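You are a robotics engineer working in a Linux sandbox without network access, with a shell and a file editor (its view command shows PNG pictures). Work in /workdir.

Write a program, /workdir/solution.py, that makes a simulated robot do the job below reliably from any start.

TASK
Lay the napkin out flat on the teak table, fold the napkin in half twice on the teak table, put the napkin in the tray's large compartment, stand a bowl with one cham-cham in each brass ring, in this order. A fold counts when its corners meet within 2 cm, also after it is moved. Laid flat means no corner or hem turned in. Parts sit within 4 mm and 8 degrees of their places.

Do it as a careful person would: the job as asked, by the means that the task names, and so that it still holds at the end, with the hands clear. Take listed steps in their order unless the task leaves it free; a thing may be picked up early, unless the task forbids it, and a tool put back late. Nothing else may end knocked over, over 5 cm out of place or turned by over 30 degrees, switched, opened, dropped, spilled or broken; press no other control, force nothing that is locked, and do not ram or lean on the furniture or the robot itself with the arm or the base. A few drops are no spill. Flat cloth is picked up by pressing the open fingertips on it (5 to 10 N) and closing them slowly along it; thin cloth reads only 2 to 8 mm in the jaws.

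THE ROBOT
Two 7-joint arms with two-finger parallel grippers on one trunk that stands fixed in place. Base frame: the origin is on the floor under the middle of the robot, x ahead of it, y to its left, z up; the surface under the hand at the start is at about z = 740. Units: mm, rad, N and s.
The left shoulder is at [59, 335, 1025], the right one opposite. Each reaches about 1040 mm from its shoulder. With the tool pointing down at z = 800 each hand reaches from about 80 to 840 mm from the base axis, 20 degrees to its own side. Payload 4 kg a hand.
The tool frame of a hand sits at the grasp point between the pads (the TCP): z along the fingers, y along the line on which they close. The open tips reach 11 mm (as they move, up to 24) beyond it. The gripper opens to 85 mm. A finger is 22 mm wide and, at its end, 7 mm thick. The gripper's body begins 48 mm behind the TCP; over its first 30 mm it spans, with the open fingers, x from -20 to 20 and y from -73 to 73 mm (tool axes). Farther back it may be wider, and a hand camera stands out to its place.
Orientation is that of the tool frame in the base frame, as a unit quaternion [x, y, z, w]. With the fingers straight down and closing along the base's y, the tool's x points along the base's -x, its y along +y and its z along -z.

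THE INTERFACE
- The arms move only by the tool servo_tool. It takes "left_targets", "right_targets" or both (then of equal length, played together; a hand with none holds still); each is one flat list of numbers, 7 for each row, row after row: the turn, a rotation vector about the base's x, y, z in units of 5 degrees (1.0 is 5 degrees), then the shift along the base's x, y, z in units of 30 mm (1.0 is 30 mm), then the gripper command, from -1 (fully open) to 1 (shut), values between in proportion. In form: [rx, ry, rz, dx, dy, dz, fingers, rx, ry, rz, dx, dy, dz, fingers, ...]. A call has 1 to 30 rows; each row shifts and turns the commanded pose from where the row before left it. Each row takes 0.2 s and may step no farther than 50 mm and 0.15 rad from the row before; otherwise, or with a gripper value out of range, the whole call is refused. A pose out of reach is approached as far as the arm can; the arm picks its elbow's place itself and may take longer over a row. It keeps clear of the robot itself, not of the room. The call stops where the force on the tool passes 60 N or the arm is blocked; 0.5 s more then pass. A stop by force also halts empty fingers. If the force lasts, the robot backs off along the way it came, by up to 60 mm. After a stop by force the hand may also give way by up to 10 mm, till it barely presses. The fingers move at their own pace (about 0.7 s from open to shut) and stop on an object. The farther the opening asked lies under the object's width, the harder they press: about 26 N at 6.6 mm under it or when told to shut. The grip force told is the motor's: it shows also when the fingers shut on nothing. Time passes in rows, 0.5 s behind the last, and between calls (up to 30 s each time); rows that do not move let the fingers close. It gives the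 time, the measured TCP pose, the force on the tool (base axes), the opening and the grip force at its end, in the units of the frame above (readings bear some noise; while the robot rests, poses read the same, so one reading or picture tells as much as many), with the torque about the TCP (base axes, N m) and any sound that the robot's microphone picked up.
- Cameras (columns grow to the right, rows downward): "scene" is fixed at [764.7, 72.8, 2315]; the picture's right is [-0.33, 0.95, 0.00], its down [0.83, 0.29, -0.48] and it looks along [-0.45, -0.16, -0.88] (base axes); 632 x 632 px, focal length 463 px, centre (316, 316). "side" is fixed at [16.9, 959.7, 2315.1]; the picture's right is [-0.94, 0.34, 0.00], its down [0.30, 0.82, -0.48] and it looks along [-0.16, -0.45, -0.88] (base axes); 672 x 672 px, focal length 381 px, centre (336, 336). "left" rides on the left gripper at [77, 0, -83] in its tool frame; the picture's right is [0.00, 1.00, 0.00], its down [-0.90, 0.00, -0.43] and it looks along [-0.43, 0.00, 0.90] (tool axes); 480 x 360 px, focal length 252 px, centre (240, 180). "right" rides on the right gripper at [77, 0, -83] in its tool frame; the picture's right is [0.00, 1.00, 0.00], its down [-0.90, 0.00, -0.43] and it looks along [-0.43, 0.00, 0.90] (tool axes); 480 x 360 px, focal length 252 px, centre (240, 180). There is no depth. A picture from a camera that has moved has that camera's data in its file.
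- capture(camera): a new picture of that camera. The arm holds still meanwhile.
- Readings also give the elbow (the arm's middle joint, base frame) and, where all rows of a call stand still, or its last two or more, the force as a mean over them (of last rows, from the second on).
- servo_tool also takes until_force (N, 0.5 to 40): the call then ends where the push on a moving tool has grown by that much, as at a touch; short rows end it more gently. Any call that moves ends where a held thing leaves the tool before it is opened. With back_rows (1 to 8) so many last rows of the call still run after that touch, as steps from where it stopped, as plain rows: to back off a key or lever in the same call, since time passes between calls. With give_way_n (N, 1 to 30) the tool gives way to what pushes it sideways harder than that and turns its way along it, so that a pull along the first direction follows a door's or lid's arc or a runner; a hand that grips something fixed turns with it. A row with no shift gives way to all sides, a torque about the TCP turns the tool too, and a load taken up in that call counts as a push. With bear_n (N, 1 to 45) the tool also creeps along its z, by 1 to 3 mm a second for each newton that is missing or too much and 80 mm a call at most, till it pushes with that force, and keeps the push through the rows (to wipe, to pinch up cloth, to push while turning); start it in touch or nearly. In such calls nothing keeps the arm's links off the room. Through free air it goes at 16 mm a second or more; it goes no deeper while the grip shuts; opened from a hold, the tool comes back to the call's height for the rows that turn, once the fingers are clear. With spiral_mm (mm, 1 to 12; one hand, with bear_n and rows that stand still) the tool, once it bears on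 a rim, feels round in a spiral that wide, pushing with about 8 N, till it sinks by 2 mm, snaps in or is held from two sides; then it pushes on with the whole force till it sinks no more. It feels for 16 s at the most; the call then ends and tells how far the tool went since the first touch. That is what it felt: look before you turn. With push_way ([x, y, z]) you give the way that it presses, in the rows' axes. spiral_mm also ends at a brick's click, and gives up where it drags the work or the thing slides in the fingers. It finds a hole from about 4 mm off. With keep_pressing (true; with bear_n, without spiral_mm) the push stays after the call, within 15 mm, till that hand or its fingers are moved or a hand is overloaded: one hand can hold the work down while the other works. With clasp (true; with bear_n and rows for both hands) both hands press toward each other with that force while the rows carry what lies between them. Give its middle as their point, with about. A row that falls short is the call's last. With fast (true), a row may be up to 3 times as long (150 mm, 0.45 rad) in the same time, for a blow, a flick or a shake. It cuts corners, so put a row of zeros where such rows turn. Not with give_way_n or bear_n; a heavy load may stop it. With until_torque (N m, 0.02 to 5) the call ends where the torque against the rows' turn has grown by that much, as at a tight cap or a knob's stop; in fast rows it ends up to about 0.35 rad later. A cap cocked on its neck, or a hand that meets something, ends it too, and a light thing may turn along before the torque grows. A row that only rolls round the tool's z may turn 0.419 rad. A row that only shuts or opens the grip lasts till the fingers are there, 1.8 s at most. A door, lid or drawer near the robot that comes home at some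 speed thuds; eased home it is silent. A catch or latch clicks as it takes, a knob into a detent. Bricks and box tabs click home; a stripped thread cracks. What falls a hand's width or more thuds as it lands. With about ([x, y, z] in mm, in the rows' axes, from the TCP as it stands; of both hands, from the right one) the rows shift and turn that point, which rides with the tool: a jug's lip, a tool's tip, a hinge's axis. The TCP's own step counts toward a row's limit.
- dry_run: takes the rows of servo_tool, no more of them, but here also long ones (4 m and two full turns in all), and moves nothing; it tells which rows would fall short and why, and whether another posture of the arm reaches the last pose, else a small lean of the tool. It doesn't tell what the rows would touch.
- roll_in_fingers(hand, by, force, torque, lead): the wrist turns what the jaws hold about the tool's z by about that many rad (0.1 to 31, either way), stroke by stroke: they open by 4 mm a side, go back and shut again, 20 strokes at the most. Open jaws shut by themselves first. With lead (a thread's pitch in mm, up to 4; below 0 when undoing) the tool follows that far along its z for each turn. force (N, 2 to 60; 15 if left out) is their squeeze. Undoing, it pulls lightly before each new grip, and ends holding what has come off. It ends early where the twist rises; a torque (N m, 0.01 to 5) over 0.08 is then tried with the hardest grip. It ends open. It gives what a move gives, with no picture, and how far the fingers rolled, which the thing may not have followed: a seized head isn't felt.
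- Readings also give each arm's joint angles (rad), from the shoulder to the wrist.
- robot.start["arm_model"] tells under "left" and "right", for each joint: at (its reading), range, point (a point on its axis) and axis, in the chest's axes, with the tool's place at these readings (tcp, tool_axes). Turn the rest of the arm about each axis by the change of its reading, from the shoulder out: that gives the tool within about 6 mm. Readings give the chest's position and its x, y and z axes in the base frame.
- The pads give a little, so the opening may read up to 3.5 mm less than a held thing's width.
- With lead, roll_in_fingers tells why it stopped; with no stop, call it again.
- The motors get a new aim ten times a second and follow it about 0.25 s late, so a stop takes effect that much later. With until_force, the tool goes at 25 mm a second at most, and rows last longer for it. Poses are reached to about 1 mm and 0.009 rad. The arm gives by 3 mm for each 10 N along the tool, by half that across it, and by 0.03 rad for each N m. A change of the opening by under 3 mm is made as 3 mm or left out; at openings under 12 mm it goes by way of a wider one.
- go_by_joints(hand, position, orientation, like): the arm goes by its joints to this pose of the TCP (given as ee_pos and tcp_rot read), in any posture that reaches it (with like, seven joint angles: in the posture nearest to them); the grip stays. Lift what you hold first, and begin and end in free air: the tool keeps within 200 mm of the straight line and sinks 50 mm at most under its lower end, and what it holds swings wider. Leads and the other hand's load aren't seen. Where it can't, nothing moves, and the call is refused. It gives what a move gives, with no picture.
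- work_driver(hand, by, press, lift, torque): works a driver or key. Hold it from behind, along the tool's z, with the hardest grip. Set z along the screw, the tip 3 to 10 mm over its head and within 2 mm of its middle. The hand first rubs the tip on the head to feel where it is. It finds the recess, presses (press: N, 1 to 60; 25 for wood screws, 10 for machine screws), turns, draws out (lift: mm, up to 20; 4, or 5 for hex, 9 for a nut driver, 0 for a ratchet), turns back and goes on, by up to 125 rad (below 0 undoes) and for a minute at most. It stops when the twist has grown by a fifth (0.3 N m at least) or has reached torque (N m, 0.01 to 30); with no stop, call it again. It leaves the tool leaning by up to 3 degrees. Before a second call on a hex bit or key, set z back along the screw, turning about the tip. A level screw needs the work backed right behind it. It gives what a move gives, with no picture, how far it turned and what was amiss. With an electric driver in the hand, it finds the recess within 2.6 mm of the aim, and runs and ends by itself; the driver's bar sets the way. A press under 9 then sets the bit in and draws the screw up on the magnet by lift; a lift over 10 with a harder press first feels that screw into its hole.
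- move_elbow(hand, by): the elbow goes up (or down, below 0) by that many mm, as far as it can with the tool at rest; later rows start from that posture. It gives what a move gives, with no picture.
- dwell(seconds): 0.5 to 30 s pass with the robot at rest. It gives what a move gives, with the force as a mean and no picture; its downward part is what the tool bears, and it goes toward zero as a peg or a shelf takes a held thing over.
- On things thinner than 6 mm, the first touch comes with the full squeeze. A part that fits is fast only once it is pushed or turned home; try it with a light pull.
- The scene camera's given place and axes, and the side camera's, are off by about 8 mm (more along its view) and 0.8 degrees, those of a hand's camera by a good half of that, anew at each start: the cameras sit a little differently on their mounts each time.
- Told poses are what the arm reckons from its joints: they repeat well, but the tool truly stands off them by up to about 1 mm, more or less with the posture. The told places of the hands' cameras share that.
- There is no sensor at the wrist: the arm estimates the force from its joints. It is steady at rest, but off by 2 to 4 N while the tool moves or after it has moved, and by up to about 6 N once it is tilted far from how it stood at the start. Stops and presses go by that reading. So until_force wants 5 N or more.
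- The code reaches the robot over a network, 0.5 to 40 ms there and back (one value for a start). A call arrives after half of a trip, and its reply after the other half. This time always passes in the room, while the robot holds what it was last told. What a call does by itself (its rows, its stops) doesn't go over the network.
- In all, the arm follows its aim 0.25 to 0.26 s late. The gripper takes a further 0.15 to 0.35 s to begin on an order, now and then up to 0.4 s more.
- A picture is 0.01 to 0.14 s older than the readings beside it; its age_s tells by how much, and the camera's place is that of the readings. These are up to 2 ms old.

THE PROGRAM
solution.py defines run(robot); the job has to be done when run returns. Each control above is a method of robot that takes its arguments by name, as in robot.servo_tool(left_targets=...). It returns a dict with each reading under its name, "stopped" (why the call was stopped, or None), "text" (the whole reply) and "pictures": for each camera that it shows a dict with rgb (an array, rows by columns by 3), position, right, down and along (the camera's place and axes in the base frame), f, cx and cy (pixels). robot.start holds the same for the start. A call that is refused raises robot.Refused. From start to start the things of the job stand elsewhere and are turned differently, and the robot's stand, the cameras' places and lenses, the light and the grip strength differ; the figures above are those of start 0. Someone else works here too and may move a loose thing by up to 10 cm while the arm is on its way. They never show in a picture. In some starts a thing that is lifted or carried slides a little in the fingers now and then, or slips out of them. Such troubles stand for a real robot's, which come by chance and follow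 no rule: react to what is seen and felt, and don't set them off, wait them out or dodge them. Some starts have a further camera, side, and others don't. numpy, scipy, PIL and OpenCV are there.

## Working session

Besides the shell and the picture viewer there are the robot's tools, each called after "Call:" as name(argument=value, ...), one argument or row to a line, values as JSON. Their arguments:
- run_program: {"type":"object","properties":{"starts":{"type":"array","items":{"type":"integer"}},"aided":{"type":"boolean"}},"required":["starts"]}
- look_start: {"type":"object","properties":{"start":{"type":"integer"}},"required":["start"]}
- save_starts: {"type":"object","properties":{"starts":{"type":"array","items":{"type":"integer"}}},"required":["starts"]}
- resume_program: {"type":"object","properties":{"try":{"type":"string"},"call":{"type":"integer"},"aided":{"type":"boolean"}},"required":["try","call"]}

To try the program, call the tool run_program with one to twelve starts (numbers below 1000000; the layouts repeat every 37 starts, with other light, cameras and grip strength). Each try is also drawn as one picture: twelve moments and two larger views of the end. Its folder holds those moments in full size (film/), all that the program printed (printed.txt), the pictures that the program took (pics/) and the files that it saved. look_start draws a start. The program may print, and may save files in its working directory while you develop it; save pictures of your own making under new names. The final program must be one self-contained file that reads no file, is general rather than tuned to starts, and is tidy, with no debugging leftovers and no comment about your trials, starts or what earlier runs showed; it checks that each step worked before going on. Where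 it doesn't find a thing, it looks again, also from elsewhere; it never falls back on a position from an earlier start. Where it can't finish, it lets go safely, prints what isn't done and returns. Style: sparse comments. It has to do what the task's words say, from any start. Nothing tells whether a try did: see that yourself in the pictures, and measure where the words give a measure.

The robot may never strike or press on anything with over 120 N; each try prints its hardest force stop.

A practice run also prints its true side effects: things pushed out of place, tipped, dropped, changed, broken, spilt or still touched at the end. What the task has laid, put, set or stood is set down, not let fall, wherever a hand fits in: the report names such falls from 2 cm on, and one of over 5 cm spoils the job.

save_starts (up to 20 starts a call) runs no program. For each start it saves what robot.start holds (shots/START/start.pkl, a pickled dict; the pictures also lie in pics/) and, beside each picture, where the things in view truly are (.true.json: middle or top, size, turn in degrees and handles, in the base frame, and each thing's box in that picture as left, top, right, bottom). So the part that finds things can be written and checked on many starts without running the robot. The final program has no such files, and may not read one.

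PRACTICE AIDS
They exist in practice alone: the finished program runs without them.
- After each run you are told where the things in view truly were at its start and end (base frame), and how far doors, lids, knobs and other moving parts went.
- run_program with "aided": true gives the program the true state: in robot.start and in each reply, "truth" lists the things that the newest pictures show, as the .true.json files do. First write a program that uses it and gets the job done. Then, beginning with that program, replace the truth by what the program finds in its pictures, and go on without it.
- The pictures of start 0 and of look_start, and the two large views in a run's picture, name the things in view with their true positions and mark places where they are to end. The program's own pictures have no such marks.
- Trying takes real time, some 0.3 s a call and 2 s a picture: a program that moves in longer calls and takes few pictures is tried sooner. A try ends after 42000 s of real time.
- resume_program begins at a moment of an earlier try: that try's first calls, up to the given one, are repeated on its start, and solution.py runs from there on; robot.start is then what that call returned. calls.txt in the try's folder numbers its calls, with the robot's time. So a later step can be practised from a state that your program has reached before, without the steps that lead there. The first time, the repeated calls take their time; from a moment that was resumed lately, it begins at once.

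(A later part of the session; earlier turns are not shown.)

View /workdir/dev/t.png

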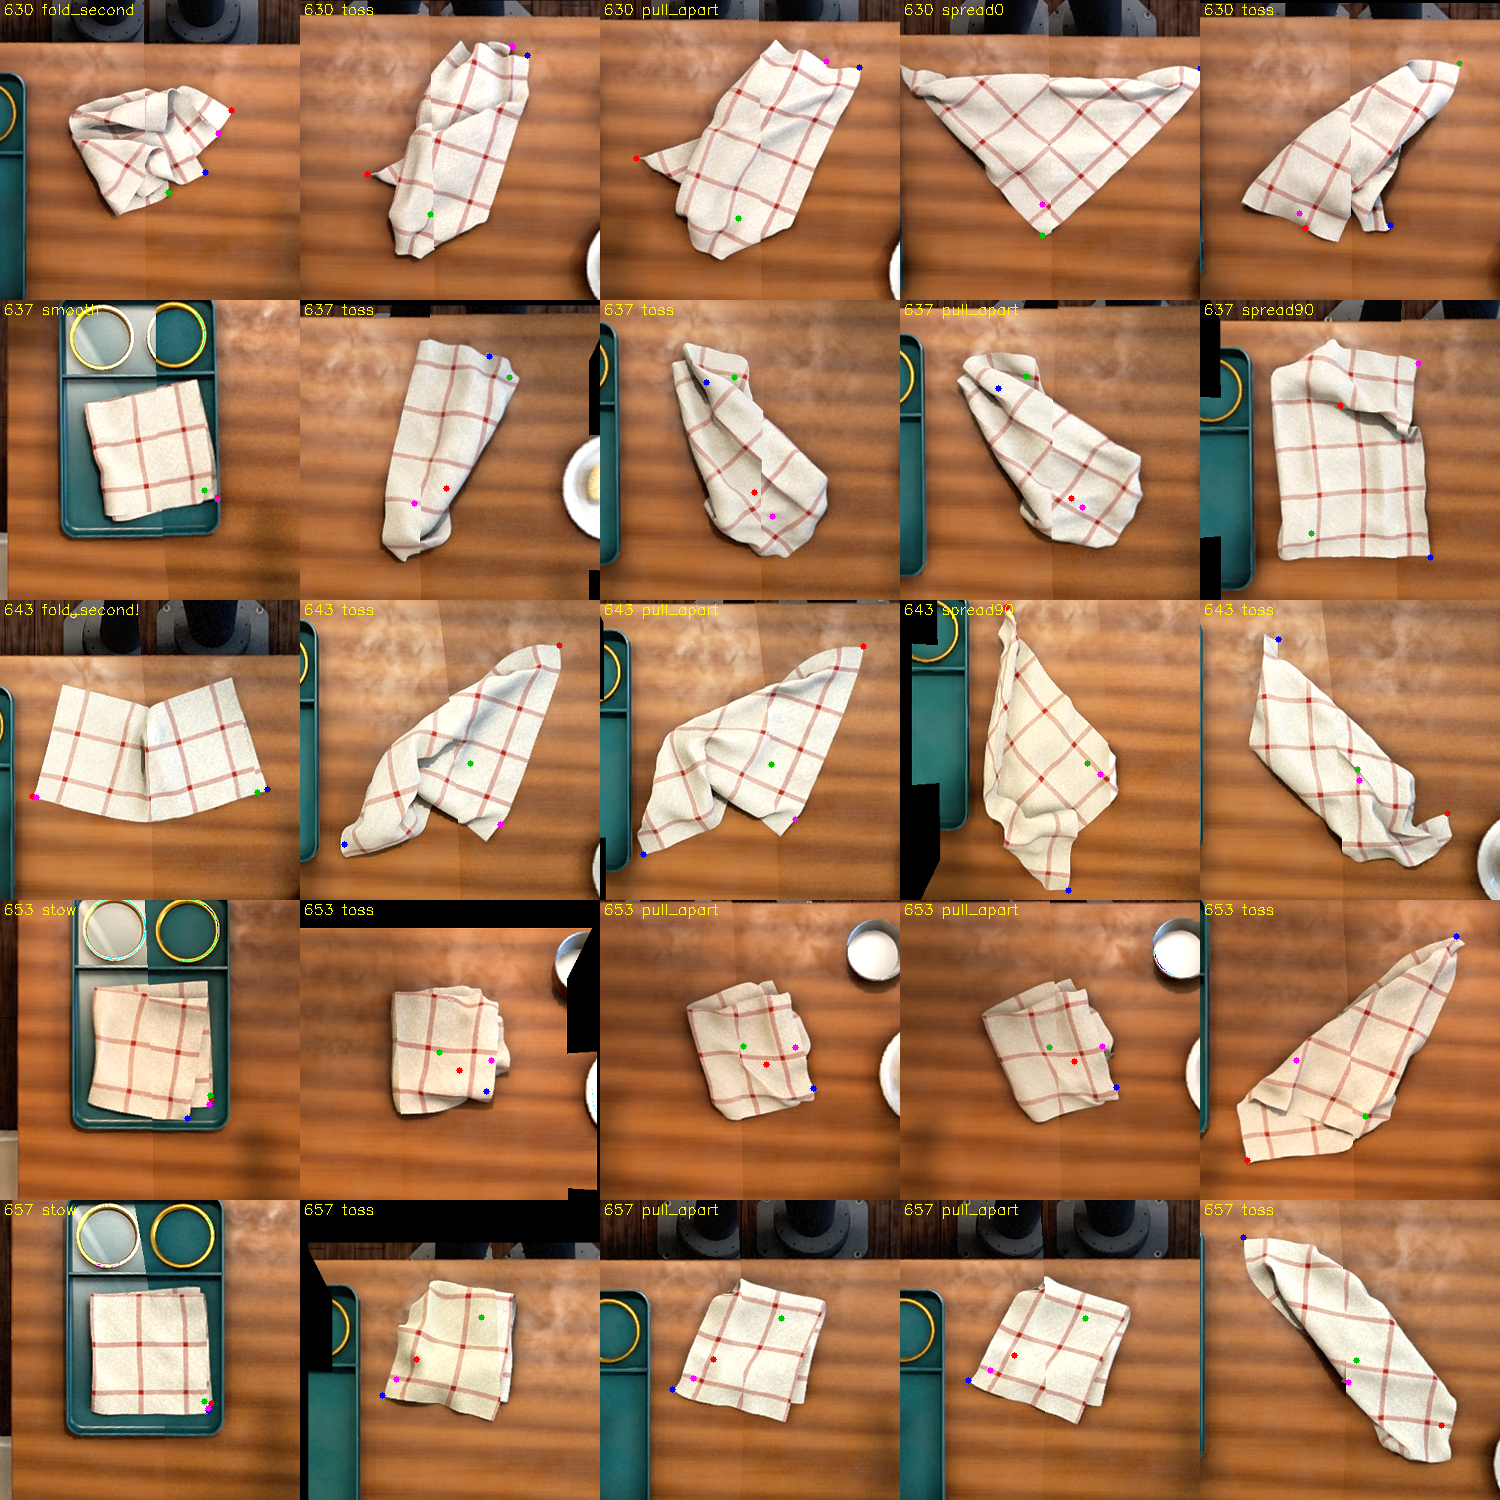

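```bash
cd /workdir; wc -l dev/p*.py dev/tail.py dev/x24.py dev/x26.py; cat dev/mk.sh
```

```text
   417 dev/p1.py
   392 dev/p1_065.py
   359 dev/p1n.py
   186 dev/p2.py
   365 dev/p3.py
   478 dev/p4.py
   293 dev/p4_020.py
   310 dev/p4_028.py
   382 dev/p4_033.py
   403 dev/p4_047.py
   427 dev/p4_048.py
   431 dev/p4_058.py
   447 dev/p4_065.py
    67 dev/tail.py
    37 dev/x24.py
    71 dev/x26.py
  5065 total
#!/bin/bash
cd /workdir; cat dev/p1.py dev/p2.py dev/p3.py dev/p4.py dev/tail.py "$@" > solution.py; python3 -m py_compile solution.py && wc -l solution.py
```

```bash
cd /workdir; cat dev/p4.py
```

```text
# ---------------------------------------------------------------- the napkin

def raised(poses, by, width=None, **pace):
    return dict({hand: changed(p, z=p[2] + by, width=width) for hand, p in poses.items()}, **pace)


def upright(hand, p):
    """The pose, leaning only so that both fingertips stay equally high, with their lowest edge at its height."""
    p = leaned(hand, p, way(p[3]), 2 * max(0, int(20 - norm(p[4:6]) / 2)))
    return changed(p, z=p[2] + FINGER / 2 * abs(tool_frame(p)[1].as_matrix()[2, 0]))


def first_possible(plan, options):
    for option in options[:-1]:
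        with contextlib.suppress(Trouble):
            return plan(*option)
    return plan(*options[-1])


class Hold:
    """The hands that hold the napkin, moved as one."""

    def __init__(self, grips, may_lean=None):
        self.centre, self.may_lean = np.mean([p[:2] for p in grips.values()], 0), may_lean
        self.grips = {hand: changed(p, -self.centre) for hand, p in grips.items()}

    def but(self, wider=0.0, turn=0.0, splay=0.0):
        """The same hold, with the hands farther apart, turned, or leaning toward their own sides."""
        spin = np.array([way(turn), way(turn + 90)])
        return Hold({hand: pose((p[:2] + wider * unit(p[:2])) @ spin, 0, p[3] + turn, 0, p[4:6] @ spin - (0, SIDE[hand] * splay))
                     for hand, p in self.grips.items()}, self.may_lean)

    def at(self, xy, height, width=0, step=30):
        leg = {'step': step}
        for hand, p in self.grips.items():
            p = changed(p, xy, CLOTH + height, width)
            p[3] = nearest(yaws(hand, p, p[3], 5), p[3])
            leg[hand] = leaned(hand, p, self.may_lean)
            leg[hand][2] += FINGER / 2 * np.sin(np.radians(norm(leg[hand][4:6]))) + width / 2 * abs(tool_frame(leg[hand])[1].as_matrix()[2, 1])
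            if height < 10:
                with contextlib.suppress(Trouble):
                    leg[hand] = upright(hand, p)
        return leg

    def laying(self, end, ahead, hanging, brush, low):
        """Legs that brush the hanging edge along the table, so that it trails, and lay the rest after it."""
        curve = ((0.85, hanging - 20), (0.62, 0.72 * hanging), (0.42, 0.54 * hanging), (0.26, 0.33 * hanging), (0.15, 0.15 * hanging))
        return [self.at(end - (0.85 * hanging + 15 + brush) * ahead, hanging + 14),
                *(self.at(end - (left * hanging + 15) * ahead, height, step=22) for left, height in curve),
                self.at(end - 15 * ahead, low, step=14), self.at(end, low, step=9)]

    def releasing(self, end, ahead, drag):
        """Legs that set the pinches down, draw the corners out of them, and slide on until the cloth behind is smooth."""
        wide = self.but(wider=26)
        return [self.at(end, -1.5, step=7), {}, *(self.but(wider=width / 2).at(end, -1.5, width) for width in range(7, 43, 7)), {}, {},
                wide.at(end, -1.5, 42, step=4), wide.at(end + drag * ahead, -1.5, 42, step=8), {}, wide.at(end + drag * ahead, 60, 42)]


def by_corners(half, hands=HANDS):
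    return Hold({hand: pose((0, half * SIDE[hand]), 0, 180 * SIDE[hand], 0) for hand in hands})


class Folder:
    """Spreads, folds and stows the napkin."""

    def __init__(self, scene, server):
        self.scene, self.arms, self.server = scene, scene.arms, server
        self.pushed, self.pulls, self.straight, self.misses, self.folded = 0.0, 0, 0, 0, False

    @property
    def front(self):
        """Where the near hem of the flat napkin is to lie."""
        return max(self.scene.table[0, 0] + 35, min(300, self.scene.table[1, 0] - 470))

    def room(self, centre, radius):
        """How wide a lane a dish leaves for the napkin beside the tray."""
        beside = self.front - 40 - radius < centre[0] < self.front + NAPKIN + 60 + radius
        return centre[1] - radius - self.scene.tray[1, 1] if beside else np.inf

    @property
    def lane(self):
        return self.scene.tray[1, 1] + min(LANE + 25, *(self.room(*dish) for dish in self.scene.dishes())) / 2

    @property
    def middle(self):
        return np.array([self.front + NAPKIN / 2, self.lane])

    @property
    def crease_place(self):
        """Where the first crease is to lie: far enough from the shoulders for a leaning hand to take it."""
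        left, right = (abs(self.lane - SHOULDER[hand][1]) for hand in HANDS)
        return np.array([max(self.front + 50, 296 + np.sqrt(max(272 ** 2 - left ** 2, 0)), 500 - 0.65 * right), self.lane])

    @property
    def compartment(self):
        low, high = self.scene.tray
        return np.array([high[0] - (high[1] - low[1]) / 2, (low[1] + high[1]) / 2])

    def clear_lane(self):
        """Tells whether anything had to be moved."""
        scene, moved = self.scene, False
        for index, bowl in enumerate(scene.bowls):
            if self.room(bowl, BOWL_RADIUS) < LANE - 12:
                hand = nearer_hand(bowl + (0, 200))
                spot = scene.free_spot(bowl, [hand], bowl, scene.tray[1, 1] + LANE + 15 + BOWL_RADIUS)
                self.server.move_bowl(hand, index, spot)
                moved = True
        by = min(LANE - self.room(scene.plate, PLATE_RADIUS), 40 - self.pushed)
        if by > 12:
            self.server.push_plate(by)
            self.pushed, moved = self.pushed + by, True
        return moved

    def grip(self, hand, spot, yaw, width, lean=(0, 0)):
        """A pose with both fingertips on the cloth, clear of the dishes and the tray's walls."""
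        tips = [spot + side * (width / 2 + 4) * way(yaw + 90) for side in (1, -1)]
        if not all(self.scene.free(tip, 11) for tip in tips) or not any(abs(turn - yaw) < 1 for turn in yaws(hand, spot, yaw, 360)):
            raise Trouble('the fingers have no room')
        p = pose(spot, CLOTH + self.scene.floor(spot) - TABLE, yaw, width, lean)
        if width:
            return upright(hand, p)
        p = leaned(hand, p, most=30)
        return changed(p, z=p[2] + FINGER / 2 * np.sin(np.radians(norm(p[4:6]))))

    def hover(self, grips):
        self.arms.travel({hand: leaned(hand, changed(grip, z=CLEAR)) for hand, grip in grips.items()})

    def centred(self, hand, grip):
        """The grip, shifted so that the stripe below the hand runs midway between the fingers."""
        plan = Plan([self.arms.look(hand, past_fingers=True)], CLOTH, grip, 40, 0.5)
        return changed(grip, plan.stripe(grip[:2], way(grip[3] + 90)) - grip[:2])

    def press(self, grips, force):
        """Sets the fingertips on the cloth; gives the poses at which they bear with this force."""
        arms = self.arms
        pressed = {hand: changed(grip, z=grip[2] - 0.33 * force) for hand, grip in grips.items()}
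        arms.move(raised(pressed, 28), rest=2)
        unloaded = {hand: arms.force(hand)[2] for hand in grips}
        arms.move(raised(pressed, 6, step=12), pressed, rest=2)
        for hand in grips:
            missing = force - (arms.force(hand)[2] - unloaded[hand])
            pressed[hand] = changed(pressed[hand], z=pressed[hand][2] - np.clip(0.3 * missing, -4, 2) * (abs(missing) > 2))
        return pressed

    def pinch(self, grips, still=None, least=1.0):
        """Presses the open fingertips on the cloth and closes them along it. Still tells on which side a tip stays put."""
        arms, pressed = self.arms, self.press(grips, PRESS)
        opening = max(grip[6] for grip in grips.values())
        legs = [{hand: changed(p, done * opening / 2 * still[hand] if still else 0, width=(1 - done) * opening)
                 for hand, p in pressed.items()} for done in np.linspace(0, 1, int(opening / 6.5) + 1)]
        arms.move(*legs, rest=2)
        for eased in (0, 1, 2):
            if max(arms.width(hand) for hand in grips) > 3.2:
                arms.move(raised(legs[-1], eased), rest=2)
        with contextlib.suppress(Trouble):
            arms.move(raised(legs[-1], 8, step=8), rest=1)
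        self.check_hold(grips, least)
        arms.move(raised(legs[-1], 25, step=9))

    def check_hold(self, hands, least=1.0):
        if min(map(self.arms.width, hands)) < least:
            raise Trouble('the fingers do not hold the cloth')

    def hems(self, cloth):
        """Pairs of tips for the two hands, those most like the ends of the near hem first."""
        pairs = []
        for first, second in itertools.permutations(cloth.corners, 2):
            chord, arc = first.place - second.place, (second.index - first.index) % len(cloth.outline)
            if 110 < norm(chord) < NAPKIN + 25 and chord[1] > 0.2 * norm(chord) and arc < 0.55 * len(cloth.outline):
                cost = abs(arc - NAPKIN) / 150 + 0.8 * (1 - unit(chord)[1]) + 0.001 * (first.place + second.place)[0]
                pairs.append((cost - first.likeness - second.likeness, {'left': first, 'right': second}))
        return [tips for _, tips in sorted(pairs, key=lambda pair: pair[0])]

    def corner_grip(self, hand, tip, yaw):
        """A pinch that closes along the hem from this tip toward the other hand."""
        side = heading(tip.inward) + 45 * SIDE[hand]
        return self.grip(hand, tip.place + 14 * way(side) + FIRST_STRIPE * way(side - 90 * SIDE[hand]), yaw, PINCH)

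    def corner_grips(self, tips):
        """Pinches for two tips, or None where the hands cannot make them."""
        square = heading(tips['left'].place - tips['right'].place) - 90
        askew = {hand: wrapped(heading(tip.inward) + 45 * SIDE[hand] - square) for hand, tip in tips.items()}
        for most in (40, 25):
            with contextlib.suppress(Trouble):
                grips = {hand: self.corner_grip(hand, tip, square + np.clip(askew[hand], -most, most) + 180 * SIDE[hand])
                         for hand, tip in tips.items()}
                if max(map(abs, askew.values())) < most + 20 and gap_between(*grips.values()) > 30:
                    return grips

    def pinch_corners(self, grips):
        self.hover(grips)
        self.pinch(grips, {hand: way(grip[3] + 90 * SIDE[hand]) for hand, grip in grips.items()})

    def pulling(self, tips):
        """Where shut fingers start and end that slide two tips apart, or None where the hands cannot do it."""
        scene, starts, ends = self.scene, {}, {}
        along = unit(unit(tips['left'].place - tips['right'].place) + (0, 0.5))
        half = (NAPKIN / 2 - 12) * along
        middle = (tips['left'].place + tips['right'].place) / 2 + 12 * left_of(along)
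        middle = np.array([np.clip(middle[0], scene.table[0, 0] + 40 + abs(half[0]), self.front + 220),
                           np.clip(middle[1], self.lane - 145 + half[1], self.lane + 145 - half[1])])
        with contextlib.suppress(Trouble):
            for hand, tip in tips.items():
                spots = [tip.place + depth * tip.inward for depth in (14, 24, 34, 44)]
                spot = next((spot for spot in spots if scene.free(spot, 16)), spots[0])
                turn = wrapped(heading(along) - 90 - 45 * SIDE[hand] - heading(tip.inward))
                end = middle + SIDE[hand] * half + spot - spots[0]
                yaw = nearest(yaws(hand, end, heading(tip.inward) + turn + 90, 180), 210 * SIDE[hand])
                starts[hand] = self.grip(hand, spot, nearest(yaws(hand, spot, yaw - turn, 5), yaw - turn), 0)
                ends[hand] = self.grip(hand, end, yaw, 0)
            if gap_between(*starts.values()) > 8:
                return starts, ends

    def pull_apart(self, starts, ends):
        self.hover(starts)
        pressed = self.press(starts, 6)
        ends = {hand: changed(ends[hand], z=ends[hand][2] + pressed[hand][2] - starts[hand][2]) for hand in HANDS}
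        self.arms.move(pressed, dict(ends, step=9), {}, raised(ends, 30, step=15))

    def stretch(self, half, xy, height):
        """Takes the hands apart until the cloth between them is just taut."""
        pulls = []
        while half < NAPKIN / 2 - 8:
            half += 4
            self.arms.move(by_corners(half).at(xy, height))
            self.check_hold(HANDS)
            pulls.append((self.arms.force('right')[1] - self.arms.force('left')[1]) / 2)
            tension = pulls[-1] - min(2.2, np.median(pulls[:-1] or [2.2]))
            if tension > 2.3:
                return by_corners(half + (0.6 - tension) / 1.2)
        return by_corners(half)

    def spreading(self, hold, turn, brush):
        """Legs that turn the hanging napkin and lay it out with its held hem leading."""
        ahead = way(180 + turn)
        end = self.middle + (NAPKIN / 2 - 34) * ahead
        start = end - (0.85 * HANGING + 15 + brush) * ahead
        if start[0] > self.arms.wall - 120:
            raise Trouble('the wall is too near')
        turned = [hold.but(turn=done * turn, splay=done * 14 * bool(turn)) for done in (0.33, 0.67, 1)]
        legs = [hold.at(self.middle + (k + 1) / 3 * (start - self.middle), NAPKIN + 10, step=22) for k, hold in enumerate(turned)]
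        return [*legs, {'rows': 3}, *turned[-1].laying(end, ahead, HANGING, brush, 4), *turned[-1].releasing(end, ahead, 20)]

    def scraping(self, hold, hand):
        """Legs that draw the corner below this hand out over the tray's rim, which catches it where it is turned under."""
        rim = self.scene.tray[1] - (156 + 22 * SIDE[hand], 0)
        turned = [hold.but(turn=-90 * done, splay=14 * done) for done in (0.33, 0.67, 1)]
        swing = [hold.at(self.middle + (k + 1) / 3 * (rim - (0, 115) - self.middle), NAPKIN + 10, step=22) for k, hold in enumerate(turned)]
        stroke = [turned[-1].at(rim + (0, ahead), HANGING - lower, step=20) for ahead, lower in ((-115, -14), (-40, 20), (50, 70), (200, 70))]
        return [*swing, *stroke, *(hold.at(self.middle, NAPKIN + 10, step=22) for hold in (*turned[::-1], hold))]

    def spread(self, grips, turn, tucked=None):
        """Hangs the napkin up by two tips and lays it out. Turned, it lies with a side hem toward the robot."""
        self.pinch_corners(grips)
        left, right = (self.arms.pose[hand][:2] for hand in HANDS)
        half, self.scene.napkin = np.clip(norm(left - right) / 2 - 6, 72, 93), self.middle
        self.arms.move(by_corners(half).at((0.35 * (left + right)[0] + 0.3 * self.middle[0], self.lane), 150),
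                       by_corners(half).at(self.middle, NAPKIN + 20, step=36))
        hold = self.stretch(half, self.middle, NAPKIN + 20)
        if tucked:
            with contextlib.suppress(Trouble):
                self.arms.move(*self.scraping(hold, tucked))
        ways = [(hold, side, brush) for side in (turn, -turn) for brush in (170, 130, 90, 60) if brush <= {0: 170, -90: 130, 90: 90}[side]]
        self.arms.move(*first_possible(self.spreading, ways))

    def toss(self, cloth):
        """Takes the napkin by its best tip and draws it out, so that it lies in a new way."""
        options = []
        for tip, hand in itertools.product(cloth.corners, HANDS):
            for yaw in yaws(hand, tip.place, heading(tip.inward) + 225 * SIDE[hand], 360):
                with contextlib.suppress(Trouble):
                    options.append((abs(abs(yaw) - 180) / 900 - tip.likeness, {hand: self.corner_grip(hand, tip, yaw)}))
        options = [grips for _, grips in sorted(options, key=lambda option: option[0])]
        for hand, yaw in itertools.product(HANDS, (180, 90)):
            with contextlib.suppress(Trouble):
                options.append({hand: self.grip(hand, cloth.centre, yaw * SIDE[hand], PINCH)})
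        if not options:
            raise Trouble('the napkin offers no place to pinch')
        grips = options[self.misses % len(options)]
        self.pinch_corners(grips)
        self.draw_out(*grips)

    def draw_out(self, hand):
        """Drags the napkin aslant by one tip, so that a hem from it trails toward the other hand."""
        hold, ahead = by_corners(0, [hand]), way(180 - 38 * SIDE[hand])
        end = np.array([self.front + 40, self.lane + 105 * SIDE[hand]])
        self.scene.napkin, self.folded = self.middle + (50, 0), False
        self.arms.move({OTHER[hand]: aside(OTHER[hand]), hand: leaned(hand, changed(self.arms.pose[hand], z=CLOTH + 250))})
        self.arms.move(*first_possible(hold.laying, [(end, ahead, hanging, 60, 4) for hanging in (330, 250, 170)]), *hold.releasing(end, ahead, 10))

    def let_go(self):
        """Lays down cloth that is still held up."""
        arms = self.arms
        hands = [hand for hand, p in arms.pose.items() if p[6] < 1 and arms.width(hand) > 0.6 and p[2] > CLOTH + 40]
        if len(hands) == 1:
            self.draw_out(*hands)
        elif hands:
            self.scene.napkin = self.middle
            hold = Hold(arms.pose)
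            arms.move(hold.at(self.middle + (80, 0), arms.pose['left'][2] - CLOTH), hold.at(self.middle - (100, 0), 14))

    def open_up(self, cloth):
        """Takes one step toward a flat napkin. A hem hangs straight below a true corner, and the next hang is by that hem."""
        for tips in self.hems(cloth)[:4] if self.misses < 2 and not self.folded else ():
            grips, pull = self.corner_grips(tips), self.pulling(tips)
            chord = norm(tips['left'].place - tips['right'].place)
            heaped = cloth.area < 0.5 * NAPKIN ** 2 and chord < 280
            if pull and self.pulls < (heaped if grips else 2):
                self.pulls += 1
                return self.pull_apart(*pull)
            if grips:
                clean = all(tip.clean for tip in tips.values()) or chord > 296 and min(tip.square for tip in tips.values()) > 0.65
                if clean and cloth.tucked() and self.straight < 3:
                    self.pulls, self.straight = 0, self.straight + 1
                    return self.spread(grips, 0, cloth.tucked())
                self.pulls, self.straight = 0, self.straight + 1 if clean and self.straight < 2 else 0
                return self.spread(grips, 0 if self.straight else 90 * SIDE[max(HANDS, key=lambda hand: tips[hand].likeness)])
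        self.pulls = 0
        self.toss(cloth)

    def attempt(self, step, cloth):
        """Takes a step, recovers if need be, and looks at what came of it."""
        try:
            step(cloth)
            self.misses = 0
        except Trouble as trouble:
            self.misses += 1
            recover(self, trouble)
        return self.scene.look_at_napkin()

    def lay_flat(self):
        self.scene.survey()
        cloth = self.scene.look_at_napkin(None if self.clear_lane() else self.scene.shots[-2:])
        for _ in range(12):
            off = cloth.centre - self.middle
            if cloth.lies_flat() and off[0] < 50 and abs(off[1]) < 40 and abs(cloth.skew()) < 20 and self.misses < 3:
                return cloth
            cloth = self.attempt(self.open_up, cloth)
            if self.clear_lane():
                cloth = self.scene.look_at_napkin()
        raise Trouble('the napkin does not lie flat')

    def folding(self, lift, hold, end, ahead, hanging, brush):
        """Legs that lift the napkin by its middle, so that the halves hang together, lay them down and tip the crease over."""
        start, *legs = hold.laying(end, ahead, hanging, brush, 13)
        return ([lift, dict(raised({hand: start[hand] for hand in hold.grips}, 14), step=20), {'rows': 4}, start, *legs],
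                [dict(hold.at(end + 12 * ahead, 13, 24), rows=2), {}, {}, hold.at(end + 43 * ahead, 14, 24, step=12),
                 hold.at(end + 43 * ahead, 60, 24)])

    def fold(self, grips, moves, centre, least=1.0):
        self.pinch(grips, least=least)
        self.folded, self.scene.napkin = True, centre
        for legs in moves:
            self.arms.move(*legs)

    def fold_first(self, cloth):
        near_right, far_right, far_left, near_left = cloth.quadrangle()
        along = unit(far_right + far_left - near_right - near_left)
        middles = {'left': (near_left + far_left) / 2, 'right': (near_right + far_right) / 2}
        grips = {}
        for hand, side in SIDE.items():
            yaw = heading(along) + 90 * side
            grips[hand] = self.grip(hand, middles[hand] - 15 * way(yaw), yaw, PINCH)
        self.hover(grips)
        grips = {hand: self.centred(hand, grip) for hand, grip in grips.items()}
        hold, end = Hold(grips), self.crease_place
        lift = hold.at(hold.centre, HALF_HANGING + 28, step=20)
        self.fold(grips, self.folding(lift, hold.but(turn=-heading(along)), end, way(180), HALF_HANGING, 110), end + (50, 0))

    def fold_second(self, cloth):
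        """Takes the napkin's centre, where the layers are joined, and tips it so that all corners hang straight below."""
        near_right, far_right, far_left, near_left = cloth.quadrangle()
        out, edge = left_of(unit(near_right + far_right - far_left - near_left)), (near_right + near_left) / 2
        options = []
        for hand, lean, bearing, brush in itertools.product(HANDS, (45, 39, 33), (-142, -125, -108, -90), (200, 160, 120, 80)):
            with contextlib.suppress(Trouble):
                spot = edge + (8 + 4 * self.misses + FINGER / 2 * np.cos(np.radians(lean))) * out
                grip = self.grip(hand, spot, heading(out) + 180 * SIDE[hand], PINCH, lean * out)
                ahead, end = way(bearing), np.array([self.front + 190 + bearing, self.scene.tray[1, 1] + 78])
                hold = Hold({hand: pose(spot + 60 * out, 0, grip[3], 0, grip[4:6] - 42 * out)})
                lift, hold.may_lean = hold.at(hold.centre, QUARTER_HANGING + 28, step=20), -ahead
                moves = self.folding(lift, hold.but(turn=bearing + 90 - heading(out)), end, ahead, QUARTER_HANGING, brush)
                start = moves[0][3][hand]
                if all(self.scene.free(xy, 12) for xy in np.linspace(end, start[:2] - 15 * ahead, 20)) and foremost(start) < self.arms.wall:
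                    strain = 0.008 * norm(start[4:6]) ** 2 - 0.1 * brush - 2.5 * grip[4:6] @ out + 0.03 * bearing
                    options.append((strain, hand, grip, moves, end - 105 * ahead))
        if not options:
            raise Trouble('the napkin is out of reach')
        _, hand, grip, moves, centre = min(options, key=lambda option: option[0])
        self.hover({hand: grip})
        self.fold({hand: self.centred(hand, grip)}, moves, centre, least=1.45)

    def smooth(self, cloth):
        """Wipes the top layer from the crease toward its free corner, with a touch that is barely felt at first."""
        corners, crease = cloth.square()
        across, stroke = left_of(crease), 26 if inside(self.scene.tray, cloth.centre) else 42
        spot = corners[1] - 38 * crease + 80 * across
        hand = min(HANDS, key=lambda hand: norm(spot - SHOULDER[hand][:2]))
        start = self.grip(hand, spot, nearest(yaws(hand, spot, heading(across), 180), 180 * SIDE[hand]), 0, -12 * across)
        end = changed(start, stroke * across, z=start[2] + 0.8)
        self.hover({hand: start})
        self.arms.move(raised({hand: start}, 30), rest=2)
        self.arms.move(raised({hand: start}, 3, step=10), {}, {hand: end, 'step': 5}, raised({hand: end}, 30, step=15))

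    def stow(self, cloth):
        """Scoops up the second crease and draws the napkin over the rim into the large compartment."""
        corners = cloth.square()[0]
        crease = unit(corners[1] - corners[0])
        spot, end = corners[:2].mean(0) - 8 * crease + 12 * left_of(crease), self.compartment + (-8, -58)
        hand = min(HANDS, key=lambda hand: max(norm(place - SHOULDER[hand][:2]) for place in (spot, end)))
        grips = {hand: self.grip(hand, spot, heading(crease) + 180 * SIDE[hand], 40) + (0, 0, 0.5, 0, *(7 * left_of(crease)), 0)}
        self.hover(grips)
        self.pinch(grips, {hand: left_of(crease)})
        hold, self.scene.napkin = by_corners(0, [hand]), self.compartment
        self.arms.move(hold.at((end[0], self.scene.tray[1, 1]), 42, step=12), hold.at(end + (0, 40), 36, step=16), hold.at(end, 14, step=10))
        self.arms.move(dict(hold.at(end - (0, 10), 14, 24), rows=2), {}, {}, hold.at(end - (0, 24), 22, 24, step=8),
                       hold.at(end - (0, 40), 28, 24, step=8), hold.at(end - (0, 40), 70, 24))

    def stowed(self, cloth):
        return cloth.quartered() and abs(cloth.outline - self.compartment).max() < 108

    def advance(self, step, cloth, before, after):
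        """Repeats a step for as long as it leaves the napkin as it was."""
        for _ in range(3):
            cloth = self.attempt(step, cloth)
            if after(cloth):
                return cloth
            if not before(cloth):
                break
        raise Trouble('the napkin does not lie as it should')

    def tidy(self, cloth, wipes):
        """Smooths the top layer at least so many times, and until it reaches the corners below."""
        for done in range(3):
            if done >= wipes and cloth.shortfall() < 9:
                break
            cloth = self.attempt(self.smooth, cloth)
        return cloth

    def fold_and_stow(self):
        cloth = self.advance(self.fold_first, self.lay_flat(), Cloth.lies_flat, Cloth.halved)
        cloth = self.tidy(self.advance(self.fold_second, cloth, Cloth.halved, Cloth.quartered), 1)
        cloth = self.advance(self.stow, cloth, lambda cloth: cloth.quartered() and not inside(self.scene.tray, cloth.centre), self.stowed)
        self.tidy(cloth, 0)


def recover(folder, trouble):
    """Sets down what the hands hold and opens them."""
    print('Trying again:', trouble)
    arms = folder.arms
    for step in (folder.server.put_back, folder.let_go):
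        with contextlib.suppress(Trouble):
            step()
    for hand in HANDS:
        with contextlib.suppress(Trouble):
            p = arms.pose[hand]
            if p[6] < OPEN:
                arms.move({hand: changed(p, z=p[2] + 3, width=min(OPEN, max(p[6], arms.width(hand) + 12, 34))), 'rows': 2}, rest=2)


def run(robot):
    scene = Scene(Arms(robot))
    server = Server(scene)
    folder = Folder(scene, server)
    for job, tries, name in ((folder.fold_and_stow, TRIES, 'the napkin is not folded twice and in the tray'),
                             (server.serve, 8, 'the bowls are not in the rings with a cham-cham each')):
        for _ in range(tries):
            try:
                job()
                break
            except Trouble as trouble:
                recover(folder, trouble)
        else:
            print('Not done:', name)
    with contextlib.suppress(Trouble):
        scene.arms.travel({})
```

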